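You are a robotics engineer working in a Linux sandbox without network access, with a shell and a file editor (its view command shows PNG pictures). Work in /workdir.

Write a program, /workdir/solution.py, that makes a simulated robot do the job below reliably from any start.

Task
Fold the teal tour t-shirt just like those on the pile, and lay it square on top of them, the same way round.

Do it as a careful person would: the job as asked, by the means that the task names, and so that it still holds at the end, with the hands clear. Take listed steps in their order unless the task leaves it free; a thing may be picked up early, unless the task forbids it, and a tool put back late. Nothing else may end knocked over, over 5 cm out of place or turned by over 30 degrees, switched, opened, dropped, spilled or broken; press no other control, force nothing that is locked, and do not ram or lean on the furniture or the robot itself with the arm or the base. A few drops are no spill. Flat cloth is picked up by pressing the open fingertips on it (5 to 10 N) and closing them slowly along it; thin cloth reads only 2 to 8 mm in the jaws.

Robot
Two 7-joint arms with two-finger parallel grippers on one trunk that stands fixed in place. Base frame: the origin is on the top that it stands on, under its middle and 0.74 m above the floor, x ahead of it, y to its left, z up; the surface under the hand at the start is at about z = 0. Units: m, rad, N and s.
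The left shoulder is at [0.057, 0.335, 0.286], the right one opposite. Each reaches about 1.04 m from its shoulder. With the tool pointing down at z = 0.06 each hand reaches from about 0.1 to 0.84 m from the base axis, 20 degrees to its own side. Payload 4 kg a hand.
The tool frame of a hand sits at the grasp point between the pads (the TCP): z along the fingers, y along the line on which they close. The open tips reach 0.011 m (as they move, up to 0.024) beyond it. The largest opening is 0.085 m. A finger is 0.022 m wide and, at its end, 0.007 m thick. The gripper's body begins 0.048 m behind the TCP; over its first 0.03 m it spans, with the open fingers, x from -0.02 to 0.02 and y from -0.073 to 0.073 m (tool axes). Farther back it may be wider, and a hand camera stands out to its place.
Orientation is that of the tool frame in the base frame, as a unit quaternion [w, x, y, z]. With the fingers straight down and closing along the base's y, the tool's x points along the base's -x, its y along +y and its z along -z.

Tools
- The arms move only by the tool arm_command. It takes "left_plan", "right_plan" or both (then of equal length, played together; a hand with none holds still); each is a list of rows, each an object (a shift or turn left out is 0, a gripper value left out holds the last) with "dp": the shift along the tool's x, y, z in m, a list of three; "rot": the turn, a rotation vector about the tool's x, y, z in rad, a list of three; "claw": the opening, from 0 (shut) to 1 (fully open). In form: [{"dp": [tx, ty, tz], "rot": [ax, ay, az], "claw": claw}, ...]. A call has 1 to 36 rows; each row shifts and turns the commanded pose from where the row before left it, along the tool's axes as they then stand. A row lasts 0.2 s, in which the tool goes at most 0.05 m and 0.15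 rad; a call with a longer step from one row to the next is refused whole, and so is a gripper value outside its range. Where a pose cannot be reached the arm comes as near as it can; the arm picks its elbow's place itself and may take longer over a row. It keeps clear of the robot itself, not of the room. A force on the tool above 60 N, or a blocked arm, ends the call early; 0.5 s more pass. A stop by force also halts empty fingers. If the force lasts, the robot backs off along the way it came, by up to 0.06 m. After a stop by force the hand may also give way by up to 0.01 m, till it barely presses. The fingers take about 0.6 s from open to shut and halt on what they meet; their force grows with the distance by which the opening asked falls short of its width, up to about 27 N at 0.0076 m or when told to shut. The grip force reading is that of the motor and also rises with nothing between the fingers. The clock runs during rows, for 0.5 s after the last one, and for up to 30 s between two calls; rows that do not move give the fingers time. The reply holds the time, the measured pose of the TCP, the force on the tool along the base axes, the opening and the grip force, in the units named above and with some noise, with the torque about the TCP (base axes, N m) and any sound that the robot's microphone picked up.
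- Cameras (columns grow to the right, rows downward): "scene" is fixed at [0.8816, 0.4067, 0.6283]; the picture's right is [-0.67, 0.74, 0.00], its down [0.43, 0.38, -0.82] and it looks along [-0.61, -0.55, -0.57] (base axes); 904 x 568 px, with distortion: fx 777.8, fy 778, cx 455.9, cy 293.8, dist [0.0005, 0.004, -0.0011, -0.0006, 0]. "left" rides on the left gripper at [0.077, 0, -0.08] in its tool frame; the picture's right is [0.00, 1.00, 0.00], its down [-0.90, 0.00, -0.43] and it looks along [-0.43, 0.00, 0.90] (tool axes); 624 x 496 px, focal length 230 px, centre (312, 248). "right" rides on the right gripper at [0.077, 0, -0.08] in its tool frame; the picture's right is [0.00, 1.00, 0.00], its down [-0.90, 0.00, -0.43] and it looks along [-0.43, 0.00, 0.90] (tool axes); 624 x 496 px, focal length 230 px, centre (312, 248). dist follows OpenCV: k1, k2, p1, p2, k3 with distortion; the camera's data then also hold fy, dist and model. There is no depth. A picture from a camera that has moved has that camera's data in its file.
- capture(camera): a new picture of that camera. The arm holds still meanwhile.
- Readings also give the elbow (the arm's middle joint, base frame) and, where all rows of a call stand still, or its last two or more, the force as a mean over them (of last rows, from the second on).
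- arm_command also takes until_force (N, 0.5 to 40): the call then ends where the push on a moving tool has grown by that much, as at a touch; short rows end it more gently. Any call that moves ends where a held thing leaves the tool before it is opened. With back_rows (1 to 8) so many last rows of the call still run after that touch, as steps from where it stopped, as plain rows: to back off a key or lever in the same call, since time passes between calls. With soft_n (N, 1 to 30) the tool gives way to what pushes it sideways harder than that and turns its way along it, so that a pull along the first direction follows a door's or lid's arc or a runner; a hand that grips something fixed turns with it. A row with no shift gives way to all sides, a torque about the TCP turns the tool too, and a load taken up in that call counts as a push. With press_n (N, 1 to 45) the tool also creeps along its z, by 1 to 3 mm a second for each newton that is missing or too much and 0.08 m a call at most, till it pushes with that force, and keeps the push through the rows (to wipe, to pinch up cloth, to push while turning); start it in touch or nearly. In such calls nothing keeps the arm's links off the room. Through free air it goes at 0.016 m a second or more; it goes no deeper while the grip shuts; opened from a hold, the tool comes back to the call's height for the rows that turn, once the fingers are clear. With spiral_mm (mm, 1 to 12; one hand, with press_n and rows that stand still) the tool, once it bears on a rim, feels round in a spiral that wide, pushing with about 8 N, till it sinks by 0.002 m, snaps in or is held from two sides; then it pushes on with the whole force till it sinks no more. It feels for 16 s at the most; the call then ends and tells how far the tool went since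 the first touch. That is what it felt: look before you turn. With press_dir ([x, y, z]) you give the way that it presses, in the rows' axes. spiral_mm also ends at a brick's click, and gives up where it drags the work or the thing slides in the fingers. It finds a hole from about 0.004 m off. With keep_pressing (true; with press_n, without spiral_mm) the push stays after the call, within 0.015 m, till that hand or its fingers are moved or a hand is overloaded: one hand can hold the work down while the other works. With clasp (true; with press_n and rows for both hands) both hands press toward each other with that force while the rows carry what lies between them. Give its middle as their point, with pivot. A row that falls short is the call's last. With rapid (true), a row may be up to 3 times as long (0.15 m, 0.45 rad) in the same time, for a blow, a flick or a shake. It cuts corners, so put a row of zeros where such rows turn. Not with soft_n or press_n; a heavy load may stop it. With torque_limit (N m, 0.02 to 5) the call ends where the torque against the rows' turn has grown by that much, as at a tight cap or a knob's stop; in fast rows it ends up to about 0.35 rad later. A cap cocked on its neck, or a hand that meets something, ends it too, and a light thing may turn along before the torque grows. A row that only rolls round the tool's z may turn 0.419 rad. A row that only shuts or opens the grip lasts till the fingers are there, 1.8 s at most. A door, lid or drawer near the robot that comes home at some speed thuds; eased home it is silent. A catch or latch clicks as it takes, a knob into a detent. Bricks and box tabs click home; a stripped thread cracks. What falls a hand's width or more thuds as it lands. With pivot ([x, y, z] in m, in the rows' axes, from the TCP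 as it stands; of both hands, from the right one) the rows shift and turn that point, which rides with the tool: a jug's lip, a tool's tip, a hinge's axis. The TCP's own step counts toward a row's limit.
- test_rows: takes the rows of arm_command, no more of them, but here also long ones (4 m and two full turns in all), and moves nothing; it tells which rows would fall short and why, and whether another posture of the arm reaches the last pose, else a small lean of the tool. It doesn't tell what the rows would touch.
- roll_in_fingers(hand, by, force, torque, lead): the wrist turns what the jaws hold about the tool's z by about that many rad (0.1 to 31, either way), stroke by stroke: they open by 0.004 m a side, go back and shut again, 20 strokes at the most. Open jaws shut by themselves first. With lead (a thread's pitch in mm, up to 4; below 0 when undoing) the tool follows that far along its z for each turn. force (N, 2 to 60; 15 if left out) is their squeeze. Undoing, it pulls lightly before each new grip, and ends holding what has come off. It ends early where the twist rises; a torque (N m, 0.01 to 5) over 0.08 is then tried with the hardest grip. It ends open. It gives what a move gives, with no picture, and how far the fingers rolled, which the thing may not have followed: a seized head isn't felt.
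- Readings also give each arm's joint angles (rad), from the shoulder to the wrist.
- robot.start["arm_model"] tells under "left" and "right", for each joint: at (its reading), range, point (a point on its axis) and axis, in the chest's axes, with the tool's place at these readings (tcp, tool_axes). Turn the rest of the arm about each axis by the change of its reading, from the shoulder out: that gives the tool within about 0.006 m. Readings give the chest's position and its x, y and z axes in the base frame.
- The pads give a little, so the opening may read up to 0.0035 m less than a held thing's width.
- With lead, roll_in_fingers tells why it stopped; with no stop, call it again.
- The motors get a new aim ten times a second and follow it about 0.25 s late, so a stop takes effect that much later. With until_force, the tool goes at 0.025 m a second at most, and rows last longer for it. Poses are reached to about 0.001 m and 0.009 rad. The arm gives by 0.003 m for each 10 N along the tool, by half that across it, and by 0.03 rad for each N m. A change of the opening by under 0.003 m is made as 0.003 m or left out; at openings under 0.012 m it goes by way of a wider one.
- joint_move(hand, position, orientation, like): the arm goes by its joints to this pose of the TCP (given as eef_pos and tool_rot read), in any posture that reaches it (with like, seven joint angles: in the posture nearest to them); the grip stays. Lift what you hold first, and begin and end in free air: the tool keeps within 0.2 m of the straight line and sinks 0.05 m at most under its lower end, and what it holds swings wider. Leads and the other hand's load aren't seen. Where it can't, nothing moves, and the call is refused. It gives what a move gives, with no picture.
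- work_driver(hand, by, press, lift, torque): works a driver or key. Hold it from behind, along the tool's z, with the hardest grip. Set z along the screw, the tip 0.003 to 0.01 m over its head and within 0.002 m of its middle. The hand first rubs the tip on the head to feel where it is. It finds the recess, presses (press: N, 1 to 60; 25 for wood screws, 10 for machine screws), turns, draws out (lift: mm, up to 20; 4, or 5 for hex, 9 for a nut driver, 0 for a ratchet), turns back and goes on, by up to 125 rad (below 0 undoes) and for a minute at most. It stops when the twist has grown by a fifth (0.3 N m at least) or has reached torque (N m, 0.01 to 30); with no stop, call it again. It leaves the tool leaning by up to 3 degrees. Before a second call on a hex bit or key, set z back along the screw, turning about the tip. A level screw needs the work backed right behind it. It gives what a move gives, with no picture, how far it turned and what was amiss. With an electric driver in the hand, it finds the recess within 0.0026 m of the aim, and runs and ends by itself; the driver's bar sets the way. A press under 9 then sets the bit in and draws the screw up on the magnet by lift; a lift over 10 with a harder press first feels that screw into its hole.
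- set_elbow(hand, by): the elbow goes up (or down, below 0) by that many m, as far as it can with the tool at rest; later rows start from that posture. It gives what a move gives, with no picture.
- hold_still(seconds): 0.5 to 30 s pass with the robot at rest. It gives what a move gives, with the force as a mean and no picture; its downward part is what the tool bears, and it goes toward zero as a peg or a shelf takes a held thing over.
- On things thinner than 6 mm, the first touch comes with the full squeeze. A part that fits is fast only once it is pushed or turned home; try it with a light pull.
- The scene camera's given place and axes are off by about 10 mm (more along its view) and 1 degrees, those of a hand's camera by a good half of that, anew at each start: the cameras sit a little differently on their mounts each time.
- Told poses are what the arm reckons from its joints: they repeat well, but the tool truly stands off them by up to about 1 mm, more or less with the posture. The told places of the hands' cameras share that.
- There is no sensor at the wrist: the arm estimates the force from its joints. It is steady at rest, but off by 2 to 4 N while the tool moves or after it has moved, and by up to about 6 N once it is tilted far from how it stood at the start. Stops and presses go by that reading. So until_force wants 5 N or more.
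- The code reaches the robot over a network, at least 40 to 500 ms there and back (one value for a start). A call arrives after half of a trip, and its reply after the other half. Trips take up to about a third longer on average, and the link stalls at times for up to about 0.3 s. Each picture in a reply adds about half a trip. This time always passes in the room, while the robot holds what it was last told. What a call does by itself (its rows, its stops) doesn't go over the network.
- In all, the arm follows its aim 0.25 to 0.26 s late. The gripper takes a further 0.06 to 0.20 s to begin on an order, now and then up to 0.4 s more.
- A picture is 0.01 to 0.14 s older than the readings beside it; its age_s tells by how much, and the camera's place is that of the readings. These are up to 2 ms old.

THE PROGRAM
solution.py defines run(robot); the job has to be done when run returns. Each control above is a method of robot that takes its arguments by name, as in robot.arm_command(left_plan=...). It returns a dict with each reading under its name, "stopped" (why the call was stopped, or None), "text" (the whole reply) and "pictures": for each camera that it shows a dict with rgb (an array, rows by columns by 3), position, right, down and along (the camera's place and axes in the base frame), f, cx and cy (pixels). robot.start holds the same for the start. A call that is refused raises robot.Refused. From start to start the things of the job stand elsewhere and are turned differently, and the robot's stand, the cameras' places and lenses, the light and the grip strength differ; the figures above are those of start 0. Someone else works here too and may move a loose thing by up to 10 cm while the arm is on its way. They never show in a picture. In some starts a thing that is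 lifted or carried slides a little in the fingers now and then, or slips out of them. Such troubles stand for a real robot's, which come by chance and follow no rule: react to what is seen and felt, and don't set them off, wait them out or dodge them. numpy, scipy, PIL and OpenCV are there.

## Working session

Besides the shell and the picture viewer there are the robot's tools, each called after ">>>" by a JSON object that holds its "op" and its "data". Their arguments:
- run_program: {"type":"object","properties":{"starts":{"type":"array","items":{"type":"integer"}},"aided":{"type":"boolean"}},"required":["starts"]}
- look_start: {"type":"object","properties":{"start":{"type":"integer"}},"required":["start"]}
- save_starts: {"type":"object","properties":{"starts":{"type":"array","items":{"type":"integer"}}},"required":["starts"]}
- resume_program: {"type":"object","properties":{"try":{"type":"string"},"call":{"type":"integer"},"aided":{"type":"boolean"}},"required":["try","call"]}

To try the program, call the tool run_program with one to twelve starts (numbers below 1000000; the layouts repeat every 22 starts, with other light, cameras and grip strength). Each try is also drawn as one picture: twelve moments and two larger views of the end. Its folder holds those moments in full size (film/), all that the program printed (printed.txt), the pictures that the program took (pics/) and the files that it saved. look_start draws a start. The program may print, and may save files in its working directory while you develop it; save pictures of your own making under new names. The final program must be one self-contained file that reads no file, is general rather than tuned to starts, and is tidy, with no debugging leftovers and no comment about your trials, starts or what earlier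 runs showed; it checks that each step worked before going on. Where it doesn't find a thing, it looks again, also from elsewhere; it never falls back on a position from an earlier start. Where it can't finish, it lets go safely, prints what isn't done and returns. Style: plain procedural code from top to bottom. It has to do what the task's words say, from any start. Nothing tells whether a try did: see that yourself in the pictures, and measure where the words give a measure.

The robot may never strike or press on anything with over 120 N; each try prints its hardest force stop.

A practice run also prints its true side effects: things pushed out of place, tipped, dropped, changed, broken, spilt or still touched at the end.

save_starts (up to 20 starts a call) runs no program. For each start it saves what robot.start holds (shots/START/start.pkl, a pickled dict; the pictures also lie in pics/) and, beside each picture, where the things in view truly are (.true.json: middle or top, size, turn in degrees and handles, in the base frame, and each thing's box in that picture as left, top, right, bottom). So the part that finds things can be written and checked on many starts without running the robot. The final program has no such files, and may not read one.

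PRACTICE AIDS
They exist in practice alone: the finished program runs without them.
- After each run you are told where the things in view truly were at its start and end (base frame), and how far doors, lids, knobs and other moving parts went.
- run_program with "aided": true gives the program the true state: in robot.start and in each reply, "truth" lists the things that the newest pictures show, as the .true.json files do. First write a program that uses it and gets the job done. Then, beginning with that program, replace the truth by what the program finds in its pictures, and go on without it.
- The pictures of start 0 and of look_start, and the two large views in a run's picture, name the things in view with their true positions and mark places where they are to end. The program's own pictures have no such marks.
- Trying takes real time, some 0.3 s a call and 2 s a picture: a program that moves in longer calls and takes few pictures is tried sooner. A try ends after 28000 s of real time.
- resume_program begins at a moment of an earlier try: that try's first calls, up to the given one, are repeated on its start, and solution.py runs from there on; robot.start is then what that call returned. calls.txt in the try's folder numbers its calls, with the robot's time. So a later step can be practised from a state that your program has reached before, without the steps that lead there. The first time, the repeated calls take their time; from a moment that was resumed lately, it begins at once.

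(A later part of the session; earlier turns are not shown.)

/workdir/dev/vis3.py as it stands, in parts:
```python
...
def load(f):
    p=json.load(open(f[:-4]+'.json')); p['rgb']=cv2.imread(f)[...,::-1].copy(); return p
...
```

```bash
cd /workdir; cat dev/mock5.py dev/kin.py dev/tab2.py dev/fit2.py dev/tops.py dev/lay.py; ls runs; ls shots | head -50; ls runs/014_start21 runs/014_start21/pics | head -80
```

```text
import sys,os; sys.path[:0]=['/workdir','/workdir/dev']
os.makedirs('/tmp/m',exist_ok=True); os.chdir('/tmp/m')
import kin, solution as s, numpy as np, cv2
S=s.S; st={}
HALF=[(0,0.021),(0.04,0.017),(0.062,0.009),(0.077,0),(0.206,0.066),(0.361,0.189),(0.268,0.305),(0.23,0.286),(0.233,0.665)]
def setmask(P):
    m=np.zeros(s.GX.shape,np.uint8); cv2.fillPoly(m,[np.int32(((np.array(P)-s.G0)/s.RES)[:,::-1].round())],1); return m>0
ol=s.look
def look(name,hs=s.HANDS,at=None):
    s.cloth=lambda ims:(mask(name,at),None); ol(name,hs,at); print('  look',name,'t=%.0f'%m.t)
def mask(name,at):
    if name=='heap': return setmask([(0.5,-0.5),(0.7,-0.5),(0.7,-0.3),(0.5,-0.3)])
    if name=='end':
        a=np.array(list(at.values())[0][:2])+[0.1,0]; a[1]*=0.85; return setmask([a+[0.06,0],a+[-0.06,0],(0.45,0)])
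    F=st['F']; P=HALF+[(-u,v) for u,v in HALF[::-1]]; k=setmask([s.at(F,*p) for p in P]); U,V=(s.G-F[0])@s.perp(F[1]),(s.G-F[0])@F[1]
    if name=='diag': k&=(s.G-st['end'])@st['n']>-0.02
    if name in('half','e1','mid','byfold','bycollar'): st['short']=True
    if name in('full','side'): st['short']=False; st['narrow']=False
    if name=='jap': st['narrow']=True
    if st.get('short'): k&=V<0.36
    if st.get('narrow'): k&=abs(U)<0.14
    S['T']['neck']=list(s.at(F,0,0.02))+[0]; return k
s.look=look; s.find_print=lambda im,m:st['F']; s.calibrate=lambda v:S['cal']
op=s.pinch
def pinch(spots,*a,**k):
    r=op(spots,*a,**k); st['a']=s.hands(); return True
s.pinch=pinch; olay=s.lay
def lay(end,a1,n,*a,**k):
    olay(end,a1,n,*a,**k); st['end'],st['n']=end,n
    if 'F' not in st:
        sg=st['hand']; A,B=end+sg*0.37*s.vec(a1),end-sg*0.37*s.vec(a1); e=s.unit(A-B); d=0.62*e-0.785*n; l=0.785*e+0.62*n
        st['F']=(A-0.22*l-0.65*d,s.unit(d)); return
    c,a0=st['a'][:2]; R=s.rv([0,0,a1-a0])[:2,:2]; st['F']=(end+R@(st['F'][0]-c),R@st['F'][1])
s.lay=lay; on=s.note
def note(r,tag=''):
    if m.flag: print('     in',tag,[r[h+'_joint angles'] for h in s.HANDS],[np.round(r[h+'_eef_pos'],2) for h in s.HANDS]); m.flag=False
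    return on(r,tag)
s.note=note; ost=s.stretch
def stretch(most,force=6):
    return 0.74 if most>0.15 else 0.6 if most>0.08 else 0.37
s.stretch=stretch; od=s.diag_lay
def diag_lay():
    S['T']['own_corners']=[[0.4,0,0]]*4; S['T']['own_corners'][st['h']]=list(s.tip('left')); S['T']['own_corners'][st['h']+2]=list(s.tip('right')); od()
s.diag_lay=diag_lay
for v in map(int,sys.argv[2:]):
    m=kin.Mock(21); m.flag=False; m.start['variant']=v; m.truth=[m.truth[0]]; m.start['truth']=m.truth; st.clear(); st['hand']=1; st['h']=int(sys.argv[1]); print('=====',v); s.run(m)
import numpy as np, pickle
from scipy.spatial.transform import Rotation as Rot
def skew(a): return np.array([[0,-a[2],a[1]],[a[2],0,-a[0]],[-a[1],a[0],0]])
class Arm:
    def __init__(s,m,chest):
        s.q0=np.array(m['at']); s.lim=np.array(m['range']); s.P=np.array(m['point'])+chest
        s.A=np.array(m['axis'],float); s.A/=np.linalg.norm(s.A,axis=1)[:,None]
        s.K=[skew(a) for a in s.A]; s.K2=[k@k for k in s.K]
        s.tcp=np.array(m['tcp'])+chest; s.R0=Rot.from_matrix(np.array(m['tool_axes']).T).as_matrix(); s.q=s.q0.copy()
    def fk(s,q):
        R=np.eye(3); t=np.zeros(3); P=np.zeros((7,3)); A=np.zeros((7,3))
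        for i in range(7):
            P[i]=R@s.P[i]+t; A[i]=R@s.A[i]; d=q[i]-s.q0[i]
            R=R@(np.eye(3)+np.sin(d)*s.K[i]+(1-np.cos(d))*s.K2[i]); t=P[i]-R@s.P[i]
        return R@s.tcp+t,R@s.R0,P,A
    def ik(s,p,R,q,it=12):
        q=q.copy()
        for k in range(it):
            t,Q,P,A=s.fk(q); E=R@Q.T
            w=Rot.from_matrix(E).as_rotvec(); e=np.r_[p-t,0.3*w]
            if np.abs(e).max()<2e-4 and k>0: break
            J=np.vstack([np.cross(A,t-P).T,0.3*A.T])
            m=np.minimum(q-s.lim[:,0],s.lim[:,1]-q); mid=s.lim.mean(1)
            Ji=J.T@np.linalg.inv(J@J.T+1e-4*np.eye(6)); dq=Ji@e
            W=np.where((dq*(q-mid)>0),np.clip(m/0.15,0.001,1),1); Jw=J*W
            Ji=W[:,None]*(Jw.T@np.linalg.inv(Jw@Jw.T+1e-4*np.eye(6))); dq=Ji@e
            if k==0:
                g=-0.05*np.sign(q-mid)*np.clip(0.5-m,0,1); g[2]+=-0.02*np.sin(q[2]); dq+=g-Ji@(J@g)
            q=np.clip(q+dq*min(1,0.25/(np.abs(dq).max()+1e-9)),s.lim[:,0],s.lim[:,1])
        t,Q,P,A=s.fk(q)
        return q,np.linalg.norm(p-t),Rot.from_matrix(R@Q.T).magnitude()
def segd(a,b,c,d):
    t=np.linspace(0,1,9)[:,None]; return np.linalg.norm((a+(b-a)*t)[:,None]-(c+(d-c)*t)[None],axis=2).min()
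class Mock:
    class Refused(Exception): pass
    def __init__(s,i):
        import json
        s.start=pickle.load(open(f'/workdir/shots/{i}/start.pkl','rb')); s.t=0
        s.arm={h:Arm(s.start['arm_model'][h],np.array(s.start['chest position'])) for h in ('left','right')}
        s.truth=[t for c in ('right','left','scene') for t in json.load(open(f'/workdir/shots/{i}/pics/000_{c}.true.json'))['things']]
        s.start['truth']=s.truth; s.gap={'left':.085,'right':.085}
    def reply(s):
        r={'time':round(s.t,1),'stopped':None,'text':'','pictures':{},'truth':s.truth}
        for h,a in s.arm.items():
            p,R,P,A=a.fk(a.q); q=Rot.from_matrix(R).as_quat()
            r.update({h+'_eef_pos':[round(float(v),4) for v in p],h+'_tool_rot':[q[3],q[0],q[1],q[2]],h+'_finger_gap':s.gap[h],h+'_contact_force':[0,0,0],h+'_joint angles':[round(float(v),2) for v in a.q],h+'_elbow':list(P[3])})
        return r
    def arm_command(s,left_plan=None,right_plan=None,rapid=False,**kw):
        plans={h:p for h,p in (('left',left_plan),('right',right_plan)) if p}; n=len(list(plans.values())[0]); assert n<=36
        cur={h:s.arm[h].fk(s.arm[h].q)[:2] for h in plans}; worst={h:(0,0) for h in plans}; gap=9; low=9; post=9
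        for i in range(n):
            for h in plans:
                row=plans[h][i]; dp=np.array(row.get('dp',[0,0,0])); w=np.array(row.get('rot',[0,0,0])); k=3 if rapid else 1
                assert np.linalg.norm(dp)<=0.05*k and np.linalg.norm(w)<=0.15*k,(dp,w)
                p,R=cur[h]; cur[h]=(p+R@dp,R@Rot.from_rotvec(w).as_matrix())
                a=s.arm[h]; a.q,e,f=a.ik(*cur[h],a.q); worst[h]=(max(worst[h][0],e),max(worst[h][1],f))
                if 'claw' in row: s.gap[h]=max(0.004,0.085*row['claw'])
            L=[]
            for h,a in s.arm.items():
                p,R,P,A=a.fk(a.q); L.append([P[1],P[3],P[5],p-0.08*R[:,2]]); low=min(low,P[3][2],P[5][2])
                post=min(post,*[segd(L[-1][j],L[-1][j+1],np.zeros(3),np.array([0,0,1.2])) for j in range(3)])
            gap=min(gap,*[segd(L[0][j],L[0][j+1],L[1][k],L[1][k+1]) for j in range(3) for k in range(3)])
        s.t+=0.2*n+0.8
        if max(w[0] for w in worst.values())>0.003 or max(w[1] for w in worst.values())>0.03 or gap<0.13 or low<0.07 or post<0.1: s.flag=True; print('   !!!! ',{h:np.round(w,3) for h,w in worst.items()},'gap %.2f low %.2f post %.2f'%(gap,low,post))
        return s.reply()
    def capture(s,camera):
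        s.t+=0.3; return {'pictures':{camera:s.start['pictures'][camera]},'truth':s.truth}
    def hold_still(s,seconds): s.t+=seconds+0.3; return s.reply()
    def joint_move(s,hand,position,orientation,like=None):
        a=s.arm[hand]; o=orientation; R=Rot.from_quat([o[1],o[2],o[3],o[0]]).as_matrix()
        q,e,f=a.ik(np.array(position),R,np.clip(np.array(like),a.lim[:,0],a.lim[:,1]),40)
        if e>0.003 or f>0.03: print('   !!!! refused',hand,np.round(position,2),e,f); raise s.Refused('no')
        s.t+=2+np.abs(q-a.q).max()/0.4; a.q=q; return s.reply()
import sys; sys.path.insert(0,'dev')
from tab import *
def teal(im):
    f=cv2.GaussianBlur(im,(0,0),0.8).astype(float); return (f[...,1]+f[...,2])/2>f[...,0]*1.15+4
def find_table(ims):
    near=(abs(GX-0.22)<0.1)&(abs(GY+0.1)<0.3); W=0
    for im in ims:
        f=cv2.GaussianBlur(im,(0,0),0.8).astype(float)+1; l=np.log(f); c=np.stack([l[...,0]-l[...,1],l[...,1]-l[...,2],l[...,1]],-1)
        ref=np.median(c[near&(f[...,0]>1.2*f[...,2])&(f[...,0]>70)],0); d=c-ref
        W=W+((abs(d[...,0])<0.12)&(abs(d[...,1])<0.2)&(d[...,2]>-0.45)|teal(im))
    W=cv2.GaussianBlur(W.astype(np.float32),(0,0),1); gx,gy=np.gradient(W); k=np.hypot(gx,gy)>0.05
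    P=np.c_[GX[k],GY[k]]; G=np.c_[gx[k],gy[k]]; best=(0,)
    for a in np.radians(np.arange(0,90,0.5)):
        N=np.array([[np.cos(a+i*np.pi/2),np.sin(a+i*np.pi/2)] for i in range(4)])
        v=[np.histogram(P@n,260,(0.1,1.4),weights=G@n)[0] for n in N]; s=sum(q.max() for q in v)
        if s>best[0]: best=(s,N,np.array([0.1025+0.005*q.argmax() for q in v]))
    return best[1:],W
OUT=np.array([[-0.186,0.078],[-0.152,0.143],[0.186,0.143],[0.186,-0.143],[-0.152,-0.143],[-0.186,-0.078],[-0.166,0]])
def find_pile(ims):
    m=sum(teal(im).astype(np.float32) for im in ims)/len(ims)
    y=sum(((im[...,0]>1.9*im[...,2].astype(float))&(im[...,0]>110)).astype(np.float32) for im in ims)
    return m
if __name__=='__main__':
  cal=pickle.load(open('dev/cal.pkl','rb')); t=[]; W={}
  for k in range(22,44):
    D=pickle.load(open(glob.glob('runs/01[01]_start%d'%k)[0]+'/views.pkl','rb'))
    ims=[ortho(v['pic'],cal[k][1][v['hand']])[0] for v in D['views'] if v['name'] in('look','high')]
    (N,d),w=find_table(ims); p=[x for x in D['truth'] if 'folded' in x['name'] and x['centre'][2]>0.04][0]
    print(k-22,np.degrees(np.arctan2(N[0,1],N[0,0])).round(1),d.round(3),(d[:2]+d[2:]).round(3)); W[k-22]=dict(N=N,d=d,pile=p,heap=[x for x in D['truth'] if 'teal' in x['name']][0])
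  print(p)
  pickle.dump(W,open('dev/world.pkl','wb'))
import numpy as np,pickle,cv2,sys
W=pickle.load(open('dev/world.pkl','rb'))
B=np.array([[0.06,0.33],[0.06,-0.33]])
def free(w,P):
    t=(w['d']-P@w['N'].T).min(-1)
    a=np.radians(w['pile']['yaw']); q=abs((P-w['pile']['centre'][:2]+np.array([0.005,0.003]))@np.array([[np.cos(a),-np.sin(a)],[np.sin(a),np.cos(a)]]))-[0.148,0.19]
    p=np.linalg.norm(np.maximum(q,0),axis=-1)+np.minimum(q.max(-1),0)
    return t,p
def reach(i,P,far=0.72):
    d=P-B[i]; r=np.linalg.norm(d,axis=-1); m=np.minimum(r-0.2,far-r)
    for o,c in ((np.zeros(2),0.12),(B[1-i],0.15)):
        s=np.clip(((o-B[i])*d).sum(-1)/r**2,0,1); m=np.minimum(m,np.linalg.norm(B[i]+s[...,None]*d-o,axis=-1)-c)
    return m
def seg(o,P,Q):
    d=P-o; s=np.clip(((Q-o)*d).sum(-1)/(d*d).sum(-1),0,1); return np.linalg.norm(o+s[...,None]*d-Q,axis=-1)
def cross(a,b): return a[...,0]*b[...,1]-a[...,1]*b[...,0]
def pairm(P,Q,far=0.72):
    x=(cross(P-B[0],Q-B[0])*cross(P-B[0],B[1]-B[0])<0)&(cross(Q-B[1],P-B[1])*cross(Q-B[1],B[0]-B[1])<0)
    return np.minimum(np.minimum(reach(0,P,far),reach(1,Q,far)),np.minimum(seg(B[0],P,Q),seg(B[1],Q,P))-0.17)-x
def two(P,Q,far=0.72): return np.maximum(pairm(P,Q,far),pairm(Q,P,far))
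X,Y,A=[v.ravel() for v in np.meshgrid(np.arange(0,0.75,0.015),np.arange(-0.6,0.6,0.015),np.radians(np.arange(0,360,5)))]
def put(q,k=slice(None)):
    q=np.array(q,float)-[0,0.35]; c,s=np.cos(A[k])[:,None],np.sin(A[k])[:,None]
    return np.stack([X[k,None]+c*q[:,0]-s*q[:,1],Y[k,None]+s*q[:,0]+c*q[:,1]],-1)
tiles=[]; res={}
for name in('side','strip'):
  for s in (1,-1):
    hi=0.233 if name=='side' else 0.143
    out=np.array([[-0.143,0.034],[-0.077,0],[0.077,0],[min(hi,0.206),0.066 if hi>0.2 else 0.034]]+[[hi,v] for v in np.linspace(0.16,0.665,7)]+[[u,0.665] for u in np.linspace(hi,-0.143,5)[1:]]+[[-0.143,v] for v in np.linspace(0.58,0.1,7)])*[s,1]
    P=put([[s*0.143,0.045],[s*0.143,0.652]]); m=two(P[:,0],P[:,1]); P=put([[s*hi,0.045],[s*hi,0.652]]); m=np.minimum(m,two(P[:,0],P[:,1],0.85))
    P=put([[-s*0.143,0.045],[-s*0.143,0.652]]); m=np.minimum(m,two(P[:,0],P[:,1],0.85))
    if name=='strip': P=put([[0.125,0.372],[-0.125,0.372]]); m=np.minimum(m,pairm(P[:,1],P[:,0]))
    k=np.where(m>0)[0]; O=put(out,k)
    I=np.concatenate([O,put([[s*u,v] for u in(-0.07,0,0.07,0.14) for v in np.arange(0.07,0.62,0.07)],k)],1); ob=np.min([np.linalg.norm(I-o,axis=-1).min(1) for o in (B[0],B[1],np.zeros(2))],0)-0.055
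    for i,w in W.items():
        t,p=free(w,O); sc=np.minimum(np.minimum(t,p).min(1),ob); j=k[sc.argmax()]; res[name,s,i]=(sc.max(),put(out,[j])[0])
for i,w in W.items():
    im=np.zeros((260,260,3),np.uint8); px=lambda P:np.int32(np.stack([(0.8-P[...,1])/0.0066,(1.2-P[...,0])/0.0066],-1))
    gx,gy=np.meshgrid(1.2-np.arange(260)*0.0066,0.8-np.arange(260)*0.0066,indexing='ij'); t,p=free(w,np.stack([gx,gy],-1)); im[t>0]=(90,150,190); im[p<0]=(90,80,30)
    for o in (B[0],B[1],np.zeros(2)): cv2.circle(im,tuple(map(int,px(o))),7,(255,255,255),-1)
    for name,col in(('side',(0,0,255)),('strip',(255,0,0))):
        b=max((res[name,s,i] for s in(1,-1)),key=lambda r:r[0]); cv2.polylines(im,[px(b[1])],True,col,1)
    print(i,*['%s%+d %.3f'%(n,s,res[n,s,i][0]) for n in('side','strip') for s in(1,-1)]); cv2.putText(im,'%d'%i,(3,16),0,0.6,(0,255,255),1); tiles.append(im)
tiles+=[im*0]*2; cv2.imwrite('pics/s.png',np.vstack([np.hstack(tiles[i:i+6]) for i in range(0,24,6)]))
import sys,glob,cv2,numpy as np,os,re
# usage: tops.py 'runs/014_*' regex scale cols rows [crop y0,y1,x0,x1]
ds=sorted(glob.glob(sys.argv[1]),key=lambda d:int(d.split('start')[-1])); rx=sys.argv[2]; k=float(sys.argv[3]); cols=int(sys.argv[4]); rows=int(sys.argv[5]); c=list(map(int,sys.argv[6].split(','))) if len(sys.argv)>6 else [0,9999,0,9999]
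t=[]
for d in ds:
    for f in sorted(glob.glob(d+'/top*.png')):
        if not re.search(rx,os.path.basename(f)): continue
        im=cv2.resize(cv2.imread(f)[c[0]:c[1],c[2]:c[3]],None,fx=k,fy=k,interpolation=cv2.INTER_AREA if k<1 else cv2.INTER_CUBIC); cv2.putText(im,d.split('start')[-1]+' '+os.path.basename(f)[3:-4],(3,14),0,0.5,(0,255,255),1); t.append(im)
for g in range(0,len(t),cols*rows):
    q=t[g:g+cols*rows]; q+=[q[0]*0]*(-len(q)%cols)
    cv2.imwrite('pics/t%d.png'%(g//(cols*rows)),np.vstack([np.hstack(q[i:i+cols]) for i in range(0,len(q),cols)]))
print(len(t))
import pickle,numpy as np,cv2
W=pickle.load(open('dev/world.pkl','rb')); tiles=[]; r=0.0056
px=lambda P:np.int32(np.stack([(0.75-np.array(P)[...,1])/r,(1.1-np.array(P)[...,0])/r],-1))
for i,w in W.items():
    gx,gy=np.meshgrid(1.1-np.arange(260)*r,0.75-np.arange(310)*r,indexing='ij'); P=np.stack([gx,gy],-1)
    im=np.zeros((260,310,3),np.uint8); im[(w['d']-P@w['N'].T).min(-1)>0]=(90,150,190)
    a=np.radians(w['pile']['yaw']-90); d=np.array([np.cos(a),np.sin(a)]); l=np.array([-d[1],d[0]]); c=np.array(w['pile']['centre'][:2])
    cv2.fillPoly(im,[px([c+s*0.14*l+t*0.18*d for s,t in((1,1),(1,-1),(-1,-1),(-1,1))])],(90,80,30)); cv2.circle(im,tuple(map(int,px(c-0.18*d))),6,(90,150,190),-1)
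    cv2.circle(im,tuple(map(int,px(w['heap']['centre'][:2]))),int(0.13/r),(130,120,40),1)
    for o in ((0.06,0.33),(0.06,-0.33),(0,0)): cv2.circle(im,tuple(map(int,px(o))),9,(255,255,255),-1)
    for x in np.arange(0.2,1.01,0.2):
        for y in np.arange(-0.8,0.7,0.2): cv2.circle(im,tuple(map(int,px([x,y]))),1,(0,0,255) if abs(y)<0.01 else (60,60,60),-1)
    cv2.putText(im,'%d'%i,(3,16),0,0.6,(0,255,255),1); tiles.append(im); print(i,np.round(w['N'][0],2),w['d'].round(2),c,round(np.degrees(a)),w['heap']['centre'][:2])
tiles+=[im*0]*3; cv2.imwrite('pics/s.png',np.vstack([np.hstack(tiles[i:i+5]) for i in range(0,25,5)]))
002_start1
004_start3
005_start0
005_start11
005_start14
005_start15
005_start19
005_start2
005_start20
005_start21
005_start3
005_start4
005_start5
005_start6
007_start109
007_start131
007_start153
007_start175
007_start197
007_start21
007_start219
007_start241
007_start263
007_start43
007_start65
007_start87
008_start21
009_start43
010_start22
010_start23
010_start24
010_start25
010_start26
010_start27
010_start28
010_start29
010_start30
010_start31
010_start32
011_start33
011_start34
011_start35
011_start36
011_start37
011_start38
011_start39
011_start40
011_start41
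011_start42
011_start43
012_start21
012_start43
012_start65
012_start87
013_start109
013_start131
013_start153
013_start175
013_start197
013_start21
013_start219
013_start241
013_start263
013_start43
013_start65
013_start87
014_start109
014_start131
014_start153
014_start175
014_start197
014_start21
014_start219
014_start241
014_start263
014_start43
014_start65
014_start87
0
1
10
109
11
12
13
131
14
15
153
16
17
175
18
19
197
2
20
21
219
241
263
3
4
43
5
6
65
7
8
87
9
runs/014_start21:
calls.txt
film
film.png
log.txt
look01_end.pkl
look01_heap.pkl
look02_end.pkl
look03_diag.pkl
look04_end.pkl
look04_heap.pkl
look05_end.pkl
pics
printed.txt
solution.py
top01_end.png
top02_end.png
top03_diag.png
top04_end.png
top05_end.png

runs/014_start21/pics:
000_left.json
000_left.png
000_right.json
000_right.png
000_scene.json
000_scene.png
004_left.json
004_left.png
005_right.json
005_right.png
010_left.json
010_left.png
011_right.json
011_right.png
015_left.json
015_left.png
016_right.json
016_right.png
019_left.json
019_left.png
020_right.json
020_right.png
025_left.json
025_left.png
026_right.json
026_right.png
039_left.json
039_left.png
051_right.json
051_right.png
069_left.json
069_left.png
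070_right.json
070_right.png
083_left.json
083_left.png
084_right.json
084_right.png
095_right.json
095_right.png
106_left.json
106_left.png
```

```bash
cd /workdir; python3 dev/lay.py; ls -t pics | head; python3 -c "
import pickle,numpy as np
W=pickle.load(open('dev/world.pkl','rb'))
np.set_printoptions(precision=3,suppress=True)
for k in W: print(k,W[k])
" | head -120
```

```text
0 [0.71 0.71] [0.59 0.4  0.45 0.91] [ 0.694 -0.292] 28 [0.553, -0.042]
1 [0.71 0.71] [0.59 0.4  0.45 0.91] [ 0.681 -0.306] 36 [0.488, 0.022]
2 [0.71 0.71] [0.45 0.56 0.6  0.76] [ 0.523 -0.244] 33 [0.279, -0.005]
3 [1. 0.] [0.64 0.86 0.39 0.45] [ 0.357 -0.24 ] 5 [0.47, 0.103]
4 [0.71 0.71] [0.64 0.35 0.39 0.95] [ 0.787 -0.262] 54 [0.571, 0.041]
5 [0.71 0.71] [0.34 0.35 0.7  0.95] [ 0.613 -0.423] 53 [0.402, -0.264]
6 [1. 0.] [0.69 0.8  0.34 0.5 ] [ 0.453 -0.36 ] 1 [0.442, -0.002]
7 [0.71 0.71] [0.54 0.35 0.49 0.95] [ 0.687 -0.375] 28 [0.511, -0.109]
8 [0.71 0.71] [0.45 0.56 0.59 0.75] [ 0.576 -0.244] 54 [0.291, 0.044]
9 [1. 0.] [0.64 0.86 0.39 0.45] [ 0.371 -0.255] -5 [0.387, 0.092]
10 [0.71 0.71] [0.59 0.49 0.45 0.81] [ 0.616 -0.246] 41 [0.474, 0.032]
11 [0.71 0.71] [0.69 0.7  0.34 0.6 ] [0.622 0.027] 32 [0.366, 0.321]
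12 [1. 0.] [0.69 0.8  0.35 0.5 ] [ 0.437 -0.31 ] -6 [0.425, 0.015]
13 [0.71 0.71] [0.49 0.51 0.54 0.81] [ 0.66  -0.256] 46 [0.347, 0.022]
14 [0.71 0.71] [0.39 0.6  0.64 0.7 ] [ 0.482 -0.259] 43 [0.288, -0.004]
15 [0.71 0.71] [0.34 0.25 0.69 1.05] [ 0.638 -0.58 ] 53 [0.519, -0.311]
16 [0.71 0.71] [0.54 0.46 0.49 0.86] [ 0.627 -0.29 ] 49 [0.495, 0.059]
17 [0.71 0.71] [0.45 0.35 0.59 0.95] [ 0.679 -0.409] 41 [0.5, -0.163]
18 [0.71 0.71] [0.59 0.4  0.45 0.91] [ 0.722 -0.285] 59 [0.504, -0.046]
19 [1. 0.] [0.69 0.8  0.34 0.5 ] [ 0.481 -0.296] 7 [0.474, 0.072]
20 [0.71 0.71] [0.45 0.25 0.59 1.05] [ 0.781 -0.448] 39 [0.522, -0.247]
21 [1. 0.] [0.79 0.4  0.24 0.9 ] [ 0.536 -0.707] 4 [0.622, -0.396]
s.png
t1.png
t0.png
s2.png
heap.png
ortho1.png
ortho0.png
sheet3.png
sheet2.png
sheet1.png
0 {'N': array([[ 0.707,  0.707],
       [-0.707,  0.707],
       [-0.707, -0.707],
       [ 0.707, -0.707]]), 'd': array([0.593, 0.397, 0.448, 0.908]), 'pile': {'name': 'folded tour t-shirt', 'centre': [0.694, -0.292, 0.049], 'size': [0.286, 0.372, 0.02], 'yaw': 118.0, 'tilt': 0, 'foot_top_z': [0.039, 0.059]}, 'heap': {'name': 'teal tour t-shirt', 'centre': [0.553, -0.042, 0.041], 'corners': [[0.632, 0.075, 0.002], [0.464, 0.038, 0.011], [0.441, -0.136, 0.012], [0.64, -0.116, 0.029]], 'top_z': 0.141, 'own_corners': [[0.442, -0.131, 0.002], [0.538, -0.032, 0.001], [0.57, -0.156, 0.003], [0.449, -0.057, 0.001]], 'lies_open': 0.13, 'neck': [0.637, 0.07, 0.009]}}
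1 {'N': array([[ 0.707,  0.707],
       [-0.707,  0.707],
       [-0.707, -0.707],
       [ 0.707, -0.707]]), 'd': array([0.593, 0.397, 0.448, 0.908]), 'pile': {'name': 'folded tour t-shirt', 'centre': [0.681, -0.306, 0.049], 'size': [0.286, 0.372, 0.02], 'yaw': 126.0, 'tilt': 0, 'foot_top_z': [0.039, 0.059]}, 'heap': {'name': 'teal tour t-shirt', 'centre': [0.488, 0.022, 0.041], 'corners': [[0.593, 0.116, 0.002], [0.411, 0.114, 0.008], [0.357, -0.042, 0.012], [0.554, -0.071, 0.029]], 'top_z': 0.141, 'own_corners': [[0.358, -0.038, 0.002], [0.476, 0.036, 0.001], [0.477, -0.093, 0.003], [0.384, 0.033, 0.001]], 'lies_open': 0.13, 'neck': [0.597, 0.11, 0.009]}}
2 {'N': array([[ 0.707,  0.707],
       [-0.707,  0.707],
       [-0.707, -0.707],
       [ 0.707, -0.707]]), 'd': array([0.448, 0.557, 0.603, 0.763]), 'pile': {'name': 'folded tour t-shirt', 'centre': [0.523, -0.244, 0.049], 'size': [0.286, 0.372, 0.02], 'yaw': 123.0, 'tilt': 0, 'foot_top_z': [0.039, 0.059]}, 'heap': {'name': 'teal tour t-shirt', 'centre': [0.279, -0.005, 0.041], 'corners': [[0.332, 0.126, 0.002], [0.175, 0.055, 0.011], [0.19, -0.12, 0.013], [0.38, -0.059, 0.029]], 'top_z': 0.141, 'own_corners': [[0.189, -0.116, 0.002], [0.262, 0.002, 0.001], [0.32, -0.113, 0.003], [0.181, -0.041, 0.001]], 'lies_open': 0.13, 'neck': [0.338, 0.123, 0.009]}}
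3 {'N': array([[ 1.,  0.],
       [ 0.,  1.],
       [-1.,  0.],
       [-0., -1.]]), 'd': array([0.643, 0.858, 0.392, 0.453]), 'pile': {'name': 'folded tour t-shirt', 'centre': [0.357, -0.24, 0.049], 'size': [0.286, 0.372, 0.02], 'yaw': 95.0, 'tilt': 0, 'foot_top_z': [0.039, 0.059]}, 'heap': {'name': 'teal tour t-shirt', 'centre': [0.47, 0.103, 0.041], 'corners': [[0.611, 0.094, 0.002], [0.482, 0.222, 0.007], [0.333, 0.152, 0.012], [0.451, -0.009, 0.029]], 'top_z': 0.141, 'own_corners': [[0.337, 0.153, 0.002], [0.472, 0.121, 0.001], [0.381, 0.031, 0.003], [0.405, 0.185, 0.001]], 'lies_open': 0.13, 'neck': [0.61, 0.087, 0.009]}}
4 {'N': array([[ 0.707,  0.707],
       [-0.707,  0.707],
       [-0.707, -0.707],
       [ 0.707, -0.707]]), 'd': array([0.638, 0.352, 0.388, 0.953]), 'pile': {'name': 'folded tour t-shirt', 'centre': [0.787, -0.262, 0.049], 'size': [0.286, 0.372, 0.02], 'yaw': 144.0, 'tilt': 0, 'foot_top_z': [0.039, 0.059]}, 'heap': {'name': 'teal tour t-shirt', 'centre': [0.571, 0.041, 0.041], 'corners': [[0.685, 0.125, 0.002], [0.503, 0.14, 0.007], [0.435, -0.01, 0.012], [0.629, -0.057, 0.029]], 'top_z': 0.141, 'own_corners': [[0.437, -0.006, 0.002], [0.56, 0.056, 0.001], [0.549, -0.072, 0.003], [0.468, 0.062, 0.001]], 'lies_open': 0.13, 'neck': [0.688, 0.119, 0.009]}}
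5 {'N': array([[ 0.707,  0.707],
       [-0.707,  0.707],
       [-0.707, -0.707],
       [ 0.707, -0.707]]), 'd': array([0.338, 0.352, 0.703, 0.953]), 'pile': {'name': 'folded tour t-shirt', 'centre': [0.613, -0.423, 0.049], 'size': [0.286, 0.372, 0.02], 'yaw': 143.0, 'tilt': 0, 'foot_top_z': [0.039, 0.059]}, 'heap': {'name': 'teal tour t-shirt', 'centre': [0.402, -0.264, 0.041], 'corners': [[0.509, -0.173, 0.002], [0.338, -0.163, 0.011], [0.269, -0.324, 0.012], [0.465, -0.359, 0.029]], 'top_z': 0.141, 'own_corners': [[0.271, -0.32, 0.002], [0.39, -0.25, 0.001], [0.387, -0.379, 0.003], [0.298, -0.25, 0.001]], 'lies_open': 0.13, 'neck': [0.513, -0.179, 0.009]}}
6 {'N': array([[ 1.,  0.],
       [ 0.,  1.],
       [-1.,  0.],
       [-0., -1.]]), 'd': array([0.693, 0.803, 0.342, 0.503]), 'pile': {'name': 'folded tour t-shirt', 'centre': [0.453, -0.36, 0.049], 'size': [0.286, 0.372, 0.02], 'yaw': 91.0, 'tilt': 0, 'foot_top_z': [0.039, 0.059]}, 'heap': {'name': 'teal tour t-shirt', 'centre': [0.442, -0.002, 0.041], 'corners': [[0.583, 0.003, 0.002], [0.454, 0.118, 0.011], [0.3, 0.033, 0.012], [0.433, -0.116, 0.029]], 'top_z': 0.141, 'own_corners': [[0.304, 0.035, 0.002], [0.441, 0.017, 0.001], [0.359, -0.083, 0.003], [0.369, 0.074, 0.001]], 'lies_open': 0.13, 'neck': [0.582, -0.004, 0.009]}}
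7 {'N': array([[ 0.707,  0.707],
       [-0.707,  0.707],
       [-0.707, -0.707],
       [ 0.707, -0.707]]), 'd': array([0.542, 0.352, 0.492, 0.953]), 'pile': {'name': 'folded tour t-shirt', 'centre': [0.687, -0.375, 0.049], 'size': [0.286, 0.372, 0.02], 'yaw': 118.0, 'tilt': 0, 'foot_top_z': [0.039, 0.059]}, 'heap': {'name': 'teal tour t-shirt', 'centre': [0.511, -0.109, 0.041], 'corners': [[0.588, 0.009, 0.002], [0.413, -0.041, 0.007], [0.402, -0.205, 0.012], [0.6, -0.181, 0.029]], 'top_z': 0.141, 'own_corners': [[0.402, -0.201, 0.002], [0.496, -0.099, 0.001], [0.531, -0.223, 0.003], [0.408, -0.126, 0.001]], 'lies_open': 0.13, 'neck': [0.594, 0.005, 0.009]}}
8 {'N': array([[ 0.707,  0.707],
       [-0.707,  0.707],
       [-0.707, -0.707],
       [ 0.707, -0.707]]), 'd': array([0.448, 0.557, 0.593, 0.748]), 'pile': {'name': 'folded tour t-shirt', 'centre': [0.576, -0.244, 0.049], 'size': [0.286, 0.372, 0.02], 'yaw': 144.0, 'tilt': 0, 'foot_top_z': [0.039, 0.059]}, 'heap': {'name': 'teal tour t-shirt', 'centre': [0.291, 0.044, 0.041], 'corners': [[0.415, 0.11, 0.002], [0.25, 0.157, 0.011], [0.148, 0.014, 0.012], [0.333, -0.062, 0.029]], 'top_z': 0.141, 'own_corners': [[0.151, 0.017, 0.002], [0.282, 0.06, 0.001], [0.252, -0.065, 0.003], [0.192, 0.08, 0.001]], 'lies_open': 0.13, 'neck': [0.418, 0.103, 0.009]}}
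9 {'N': array([[ 1.,  0.],
       [ 0.,  1.],
       [-1.,  0.],
       [-0., -1.]]), 'd': array([0.643, 0.858, 0.392, 0.453]), 'pile': {'name': 'folded tour t-shirt', 'centre': [0.371, -0.255, 0.049], 'size': [0.286, 0.372, 0.02], 'yaw': 85.0, 'tilt': 0, 'foot_top_z': [0.039, 0.059]}, 'heap': {'name': 'teal tour t-shirt', 'centre': [0.387, 0.092, 0.041], 'corners': [[0.526, 0.119, 0.002], [0.381, 0.212, 0.011], [0.242, 0.105, 0.013], [0.397, -0.022, 0.029]], 'top_z': 0.141, 'own_corners': [[0.246, 0.107, 0.002], [0.384, 0.11, 0.001], [0.319, -0.001, 0.003], [0.303, 0.155, 0.001]], 'lies_open': 0.13, 'neck': [0.526, 0.112, 0.009]}}
10 {'N': array([[ 0.707,  0.707],
       [-0.707,  0.707],
       [-0.707, -0.707],
       [ 0.707, -0.707]]), 'd': array([0.593, 0.492, 0.448, 0.807]), 'pile': {'name': 'folded tour t-shirt', 'centre': [0.616, -0.246, 0.049], 'size': [0.286, 0.372, 0.02], 'yaw': 131.0, 'tilt': 0, 'foot_top_z': [0.039, 0.059]}, 'heap': {'name': 'teal tour t-shirt', 'centre': [0.474, 0.032, 0.041], 'corners': [[0.544, 0.154, 0.002], [0.372, 0.094, 0.007], [0.37, -0.07, 0.012], [0.566, -0.035, 0.029]], 'top_z': 0.141, 'own_corners': [[0.37, -0.066, 0.002], [0.458, 0.041, 0.001], [0.5, -0.081, 0.003], [0.372, 0.009, 0.001]], 'lies_open': 0.13, 'neck': [0.55, 0.15, 0.009]}}
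11 {'N': array([[ 0.707,  0.707],
       [-0.707,  0.707],
       [-0.707, -0.707],
       [ 0.707, -0.707]]), 'd': array([0.688, 0.703, 0.338, 0.603]), 'pile': {'name': 'folded tour t-shirt', 'centre': [0.622, 0.027, 0.049], 'size': [0.286, 0.372, 0.02], 'yaw': 122.0, 'tilt': 0, 'foot_top_z': [0.039, 0.059]}, 'heap': {'name': 'teal tour t-shirt', 'centre': [0.366, 0.321, 0.041], 'corners': [[0.454, 0.432, 0.002], [0.275, 0.399, 0.007], [0.248, 0.236, 0.012], [0.447, 0.241, 0.029]], 'top_z': 0.141, 'own_corners': [[0.249, 0.24, 0.002], [0.352, 0.333, 0.001], [0.375, 0.206, 0.003], [0.261, 0.315, 0.001]], 'lies_open': 0.13, 'neck': [0.459, 0.427, 0.009]}}
12 {'N': array([[ 1.,  0.],
       [ 0.,  1.],
       [-1.,  0.],
       [-0., -1.]]), 'd': array([0.693, 0.803, 0.347, 0.503]), 'pile': {'name': 'folded tour t-shirt', 'centre': [0.437, -0.31, 0.049], 'size': [0.286, 0.372, 0.02], 'yaw': 84.0, 'tilt': 0, 'foot_top_z': [0.039, 0.059]}, 'heap': {'name': 'teal tour t-shirt', 'centre': [0.425, 0.015, 0.041], 'corners': [[0.557, -0.034, 0.002], [0.471, 0.126, 0.007], [0.308, 0.102, 0.012], [0.374, -0.086, 0.029]], 'top_z': 0.141, 'own_corners': [[0.312, 0.103, 0.002], [0.432, 0.033, 0.001], [0.318, -0.028, 0.003], [0.387, 0.113, 0.001]], 'lies_open': 0.13, 'neck': [0.554, -0.041, 0.009]}}
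13 {'N': array([[ 0.707,  0.707],
       [-0.707,  0.707],
       [-0.707, -0.707],
       [ 0.707, -0.707]]), 'd': array([0.492, 0.508, 0.542, 0.807]), 'pile': {'name': 'folded tour t-shirt', 'centre': [0.66, -0.256, 0.049], 'size': [0.286, 0.372, 0.02], 'yaw': 136.0, 'tilt': 0, 'foot_top_z': [0.039, 0.059]}, 'heap': {'name': 'teal tour t-shirt', 'centre': [0.347, 0.022, 0.041], 'corners': [[0.444, 0.124, 0.002], [0.272, 0.116, 0.011], [0.221, -0.052, 0.012], [0.42, -0.065, 0.029]], 'top_z': 0.141, 'own_corners': [[0.223, -0.048, 0.002], [0.334, 0.035, 0.001], [0.345, -0.093, 0.003], [0.242, 0.025, 0.001]], 'lies_open': 0.13, 'neck': [0.448, 0.119, 0.009]}}
14 {'N': array([[ 0.707,  0.707],
       [-0.707,  0.707],
       [-0.707, -0.707],
       [ 0.707, -0.707]]), 'd': array([0.388, 0.603, 0.638, 0.703]), 'pile': {'name': 'folded tour t-shirt', 'centre': [0.482, -0.259, 0.049], 'size': [0.286, 0.372, 0.02], 'yaw': 133.0, 'tilt': 0, 'foot_top_z': [0.039, 0.059]}, 'heap': {'name': 'teal tour t-shirt', 'centre': [0.288, -0.004, 0.041], 'corners': [[0.416, 0.054, 0.002], [0.242, 0.106, 0.007], [0.144, -0.026, 0.013], [0.323, -0.113, 0.029]], 'top_z': 0.141, 'own_corners': [[0.146, -0.022, 0.002], [0.28, 0.012, 0.001], [0.242, -0.11, 0.003], [0.191, 0.038, 0.001]], 'lies_open': 0.13, 'neck': [0.418, 0.047, 0.009]}}
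15 {'N': array([[ 0.707,  0.707],
       [-0.707,  0.707],
       [-0.707, -0.707],
       [ 0.707, -0.707]]), 'd': array([0.338, 0.253, 0.693, 1.052]), 'pile': {'name': 'folded tour t-shirt', 'centre': [0.638, -0.58, 0.049], 'size': [0.286, 0.372, 0.02], 'yaw': 143.0, 'tilt': 0, 'foot_top_z': [0.039, 0.059]}, 'heap': {'name': 'teal tour t-shirt', 'centre': [0.519, -0.311, 0.041], 'corners': [[0.615, -0.208, 0.002], [0.443, -0.218, 0.011], [0.394, -0.386, 0.013], [0.592, -0.397, 0.049]], 'top_z': 0.141, 'own_corners': [[0.395, -0.382, 0.002], [0.505, -0.298, 0.001], [0.518, -0.426, 0.003], [0.414, -0.309, 0.001]], 'lies_open': 0.13, 'neck': [0.62, -0.214, 0.009]}}
16 {'N': array([[ 0.707,  0.707],
       [-0.707,  0.707],
       [-0.707, -0.707],
       [ 0.707, -0.707]]), 'd': array([0.542, 0.457, 0.492, 0.858]), 'pile': {'name': 'folded tour t-shirt', 'centre': [0.627, -0.29, 0.049], 'size': [0.286, 0.372, 0.02], 'yaw': 139.0, 'tilt': 0, 'foot_top_z': [0.039, 0.059]}, 'heap': {'name': 'teal tour t-shirt', 'centre': [0.495, 0.059, 0.041], 'corners': [[0.592, 0.162, 0.002], [0.42, 0.152, 0.011], [0.37, -0.016, 0.012], [0.57, -0.028, 0.029]], 'top_z': 0.141, 'own_corners': [[0.372, -0.012, 0.002], [0.482, 0.071, 0.001], [0.494, -0.057, 0.003], [0.39, 0.061, 0.001]], 'lies_open': 0.13, 'neck': [0.596, 0.156, 0.009]}}
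17 {'N': array([[ 0.707,  0.707],
       [-0.707,  0.707],
       [-0.707, -0.707],
       [ 0.707, -0.707]]), 'd': array([0.448, 0.352, 0.593, 0.953]), 'pile': {'name': 'folded tour t-shirt', 'centre': [0.679, -0.409, 0.049], 'size': [0.286, 0.372, 0.02], 'yaw': 131.0, 'tilt': 0, 'foot_top_z': [0.039, 0.059]}, 'heap': {'name': 'teal tour t-shirt', 'centre': [0.5, -0.163, 0.041], 'corners': [[0.611, -0.075, 0.002], [0.439, -0.059, 0.011], [0.365, -0.218, 0.013], [0.554, -0.263, 0.031]], 'top_z': 0.141, 'own_corners': [[0.367, -0.215, 0.002], [0.489, -0.148, 0.001], [0.482, -0.277, 0.003], [0.396, -0.145, 0.001]], 'lies_open': 0.13, 'neck': [0.614, -0.082, 0.009]}}
18 {'N': array([[ 0.707,  0.707],
       [-0.707,  0.707],
       [-0.707, -0.707],
       [ 0.707, -0.707]]), 'd': array([0.593, 0.397, 0.448, 0.908]), 'pile': {'name': 'folded tour t-shirt', 'centre': [0.722, -0.285, 0.049], 'size': [0.286, 0.372, 0.02], 'yaw': 149.0, 'tilt': 0, 'foot_top_z': [0.039, 0.059]}, 'heap': {'name': 'teal tour t-shirt', 'centre': [0.504, -0.046, 0.041], 'corners': [[0.604, 0.053, 0.002], [0.422, 0.042, 0.007], [0.376, -0.116, 0.012], [0.575, -0.135, 0.029]], 'top_z': 0.141, 'own_corners': [[0.377, -0.112, 0.002], [0.491, -0.033, 0.001], [0.498, -0.161, 0.003], [0.399, -0.04, 0.001]], 'lies_open': 0.13, 'neck': [0.608, 0.048, 0.009]}}
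19 {'N': array([[ 1.,  0.],
       [ 0.,  1.],
       [-1.,  0.],
       [-0., -1.]]), 'd': array([0.693, 0.803, 0.342, 0.503]), 'pile': {'name': 'folded tour t-shirt', 'centre': [0.481, -0.296, 0.049], 'size': [0.286, 0.372, 0.02], 'yaw': 97.0, 'tilt': 0, 'foot_top_z': [0.039, 0.059]}, 'heap': {'name': 'teal tour t-shirt', 'centre': [0.474, 0.072, 0.041], 'corners': [[0.613, 0.1, 0.002], [0.454, 0.19, 0.008], [0.329, 0.083, 0.012], [0.485, -0.042, 0.029]], 'top_z': 0.141, 'own_corners': [[0.332, 0.086, 0.002], [0.471, 0.09, 0.001], [0.407, -0.021, 0.003], [0.39, 0.135, 0.001]], 'lies_open': 0.13, 'neck': [0.613, 0.093, 0.009]}}
20 {'N': array([[ 0.707,  0.707],
       [-0.707,  0.707],
       [-0.707, -0.707],
       [ 0.707, -0.707]]), 'd': array([0.448, 0.253, 0.593, 1.052]), 'pile': {'name': 'folded tour t-shirt', 'centre': [0.781, -0.448, 0.049], 'size': [0.286, 0.372, 0.02], 'yaw': 129.0, 'tilt': 0, 'foot_top_z': [0.039, 0.059]}, 'heap': {'name': 'teal tour t-shirt', 'centre': [0.522, -0.247, 0.041], 'corners': [[0.591, -0.124, 0.002], [0.42, -0.185, 0.007], [0.419, -0.349, 0.012], [0.615, -0.313, 0.029]], 'top_z': 0.141, 'own_corners': [[0.419, -0.345, 0.002], [0.506, -0.238, 0.001], [0.549, -0.359, 0.003], [0.42, -0.27, 0.001]], 'lies_open': 0.13, 'neck': [0.597, -0.128, 0.009]}}
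21 {'N': array([[ 1.,  0.],
       [ 0.,  1.],
       [-1.,  0.],
       [-0., -1.]]), 'd': array([0.793, 0.402, 0.242, 0.903]), 'pile': {'name': 'folded tour t-shirt', 'centre': [0.536, -0.707, 0.049], 'size': [0.286, 0.372, 0.02], 'yaw': 94.0, 'tilt': 0, 'foot_top_z': [0.039, 0.059]}, 'heap': {'name': 'teal tour t-shirt', 'centre': [0.622, -0.396, 0.041], 'corners': [[0.763, -0.392, 0.002], [0.635, -0.277, 0.011], [0.481, -0.359, 0.013], [0.612, -0.509, 0.029]], 'top_z': 0.141, 'own_corners': [[0.484, -0.358, 0.002], [0.621, -0.377, 0.001], [0.539, -0.476, 0.003], [0.549, -0.32, 0.001]], 'lies_open': 0.13, 'neck': [0.762, -0.399, 0.009]}}
```

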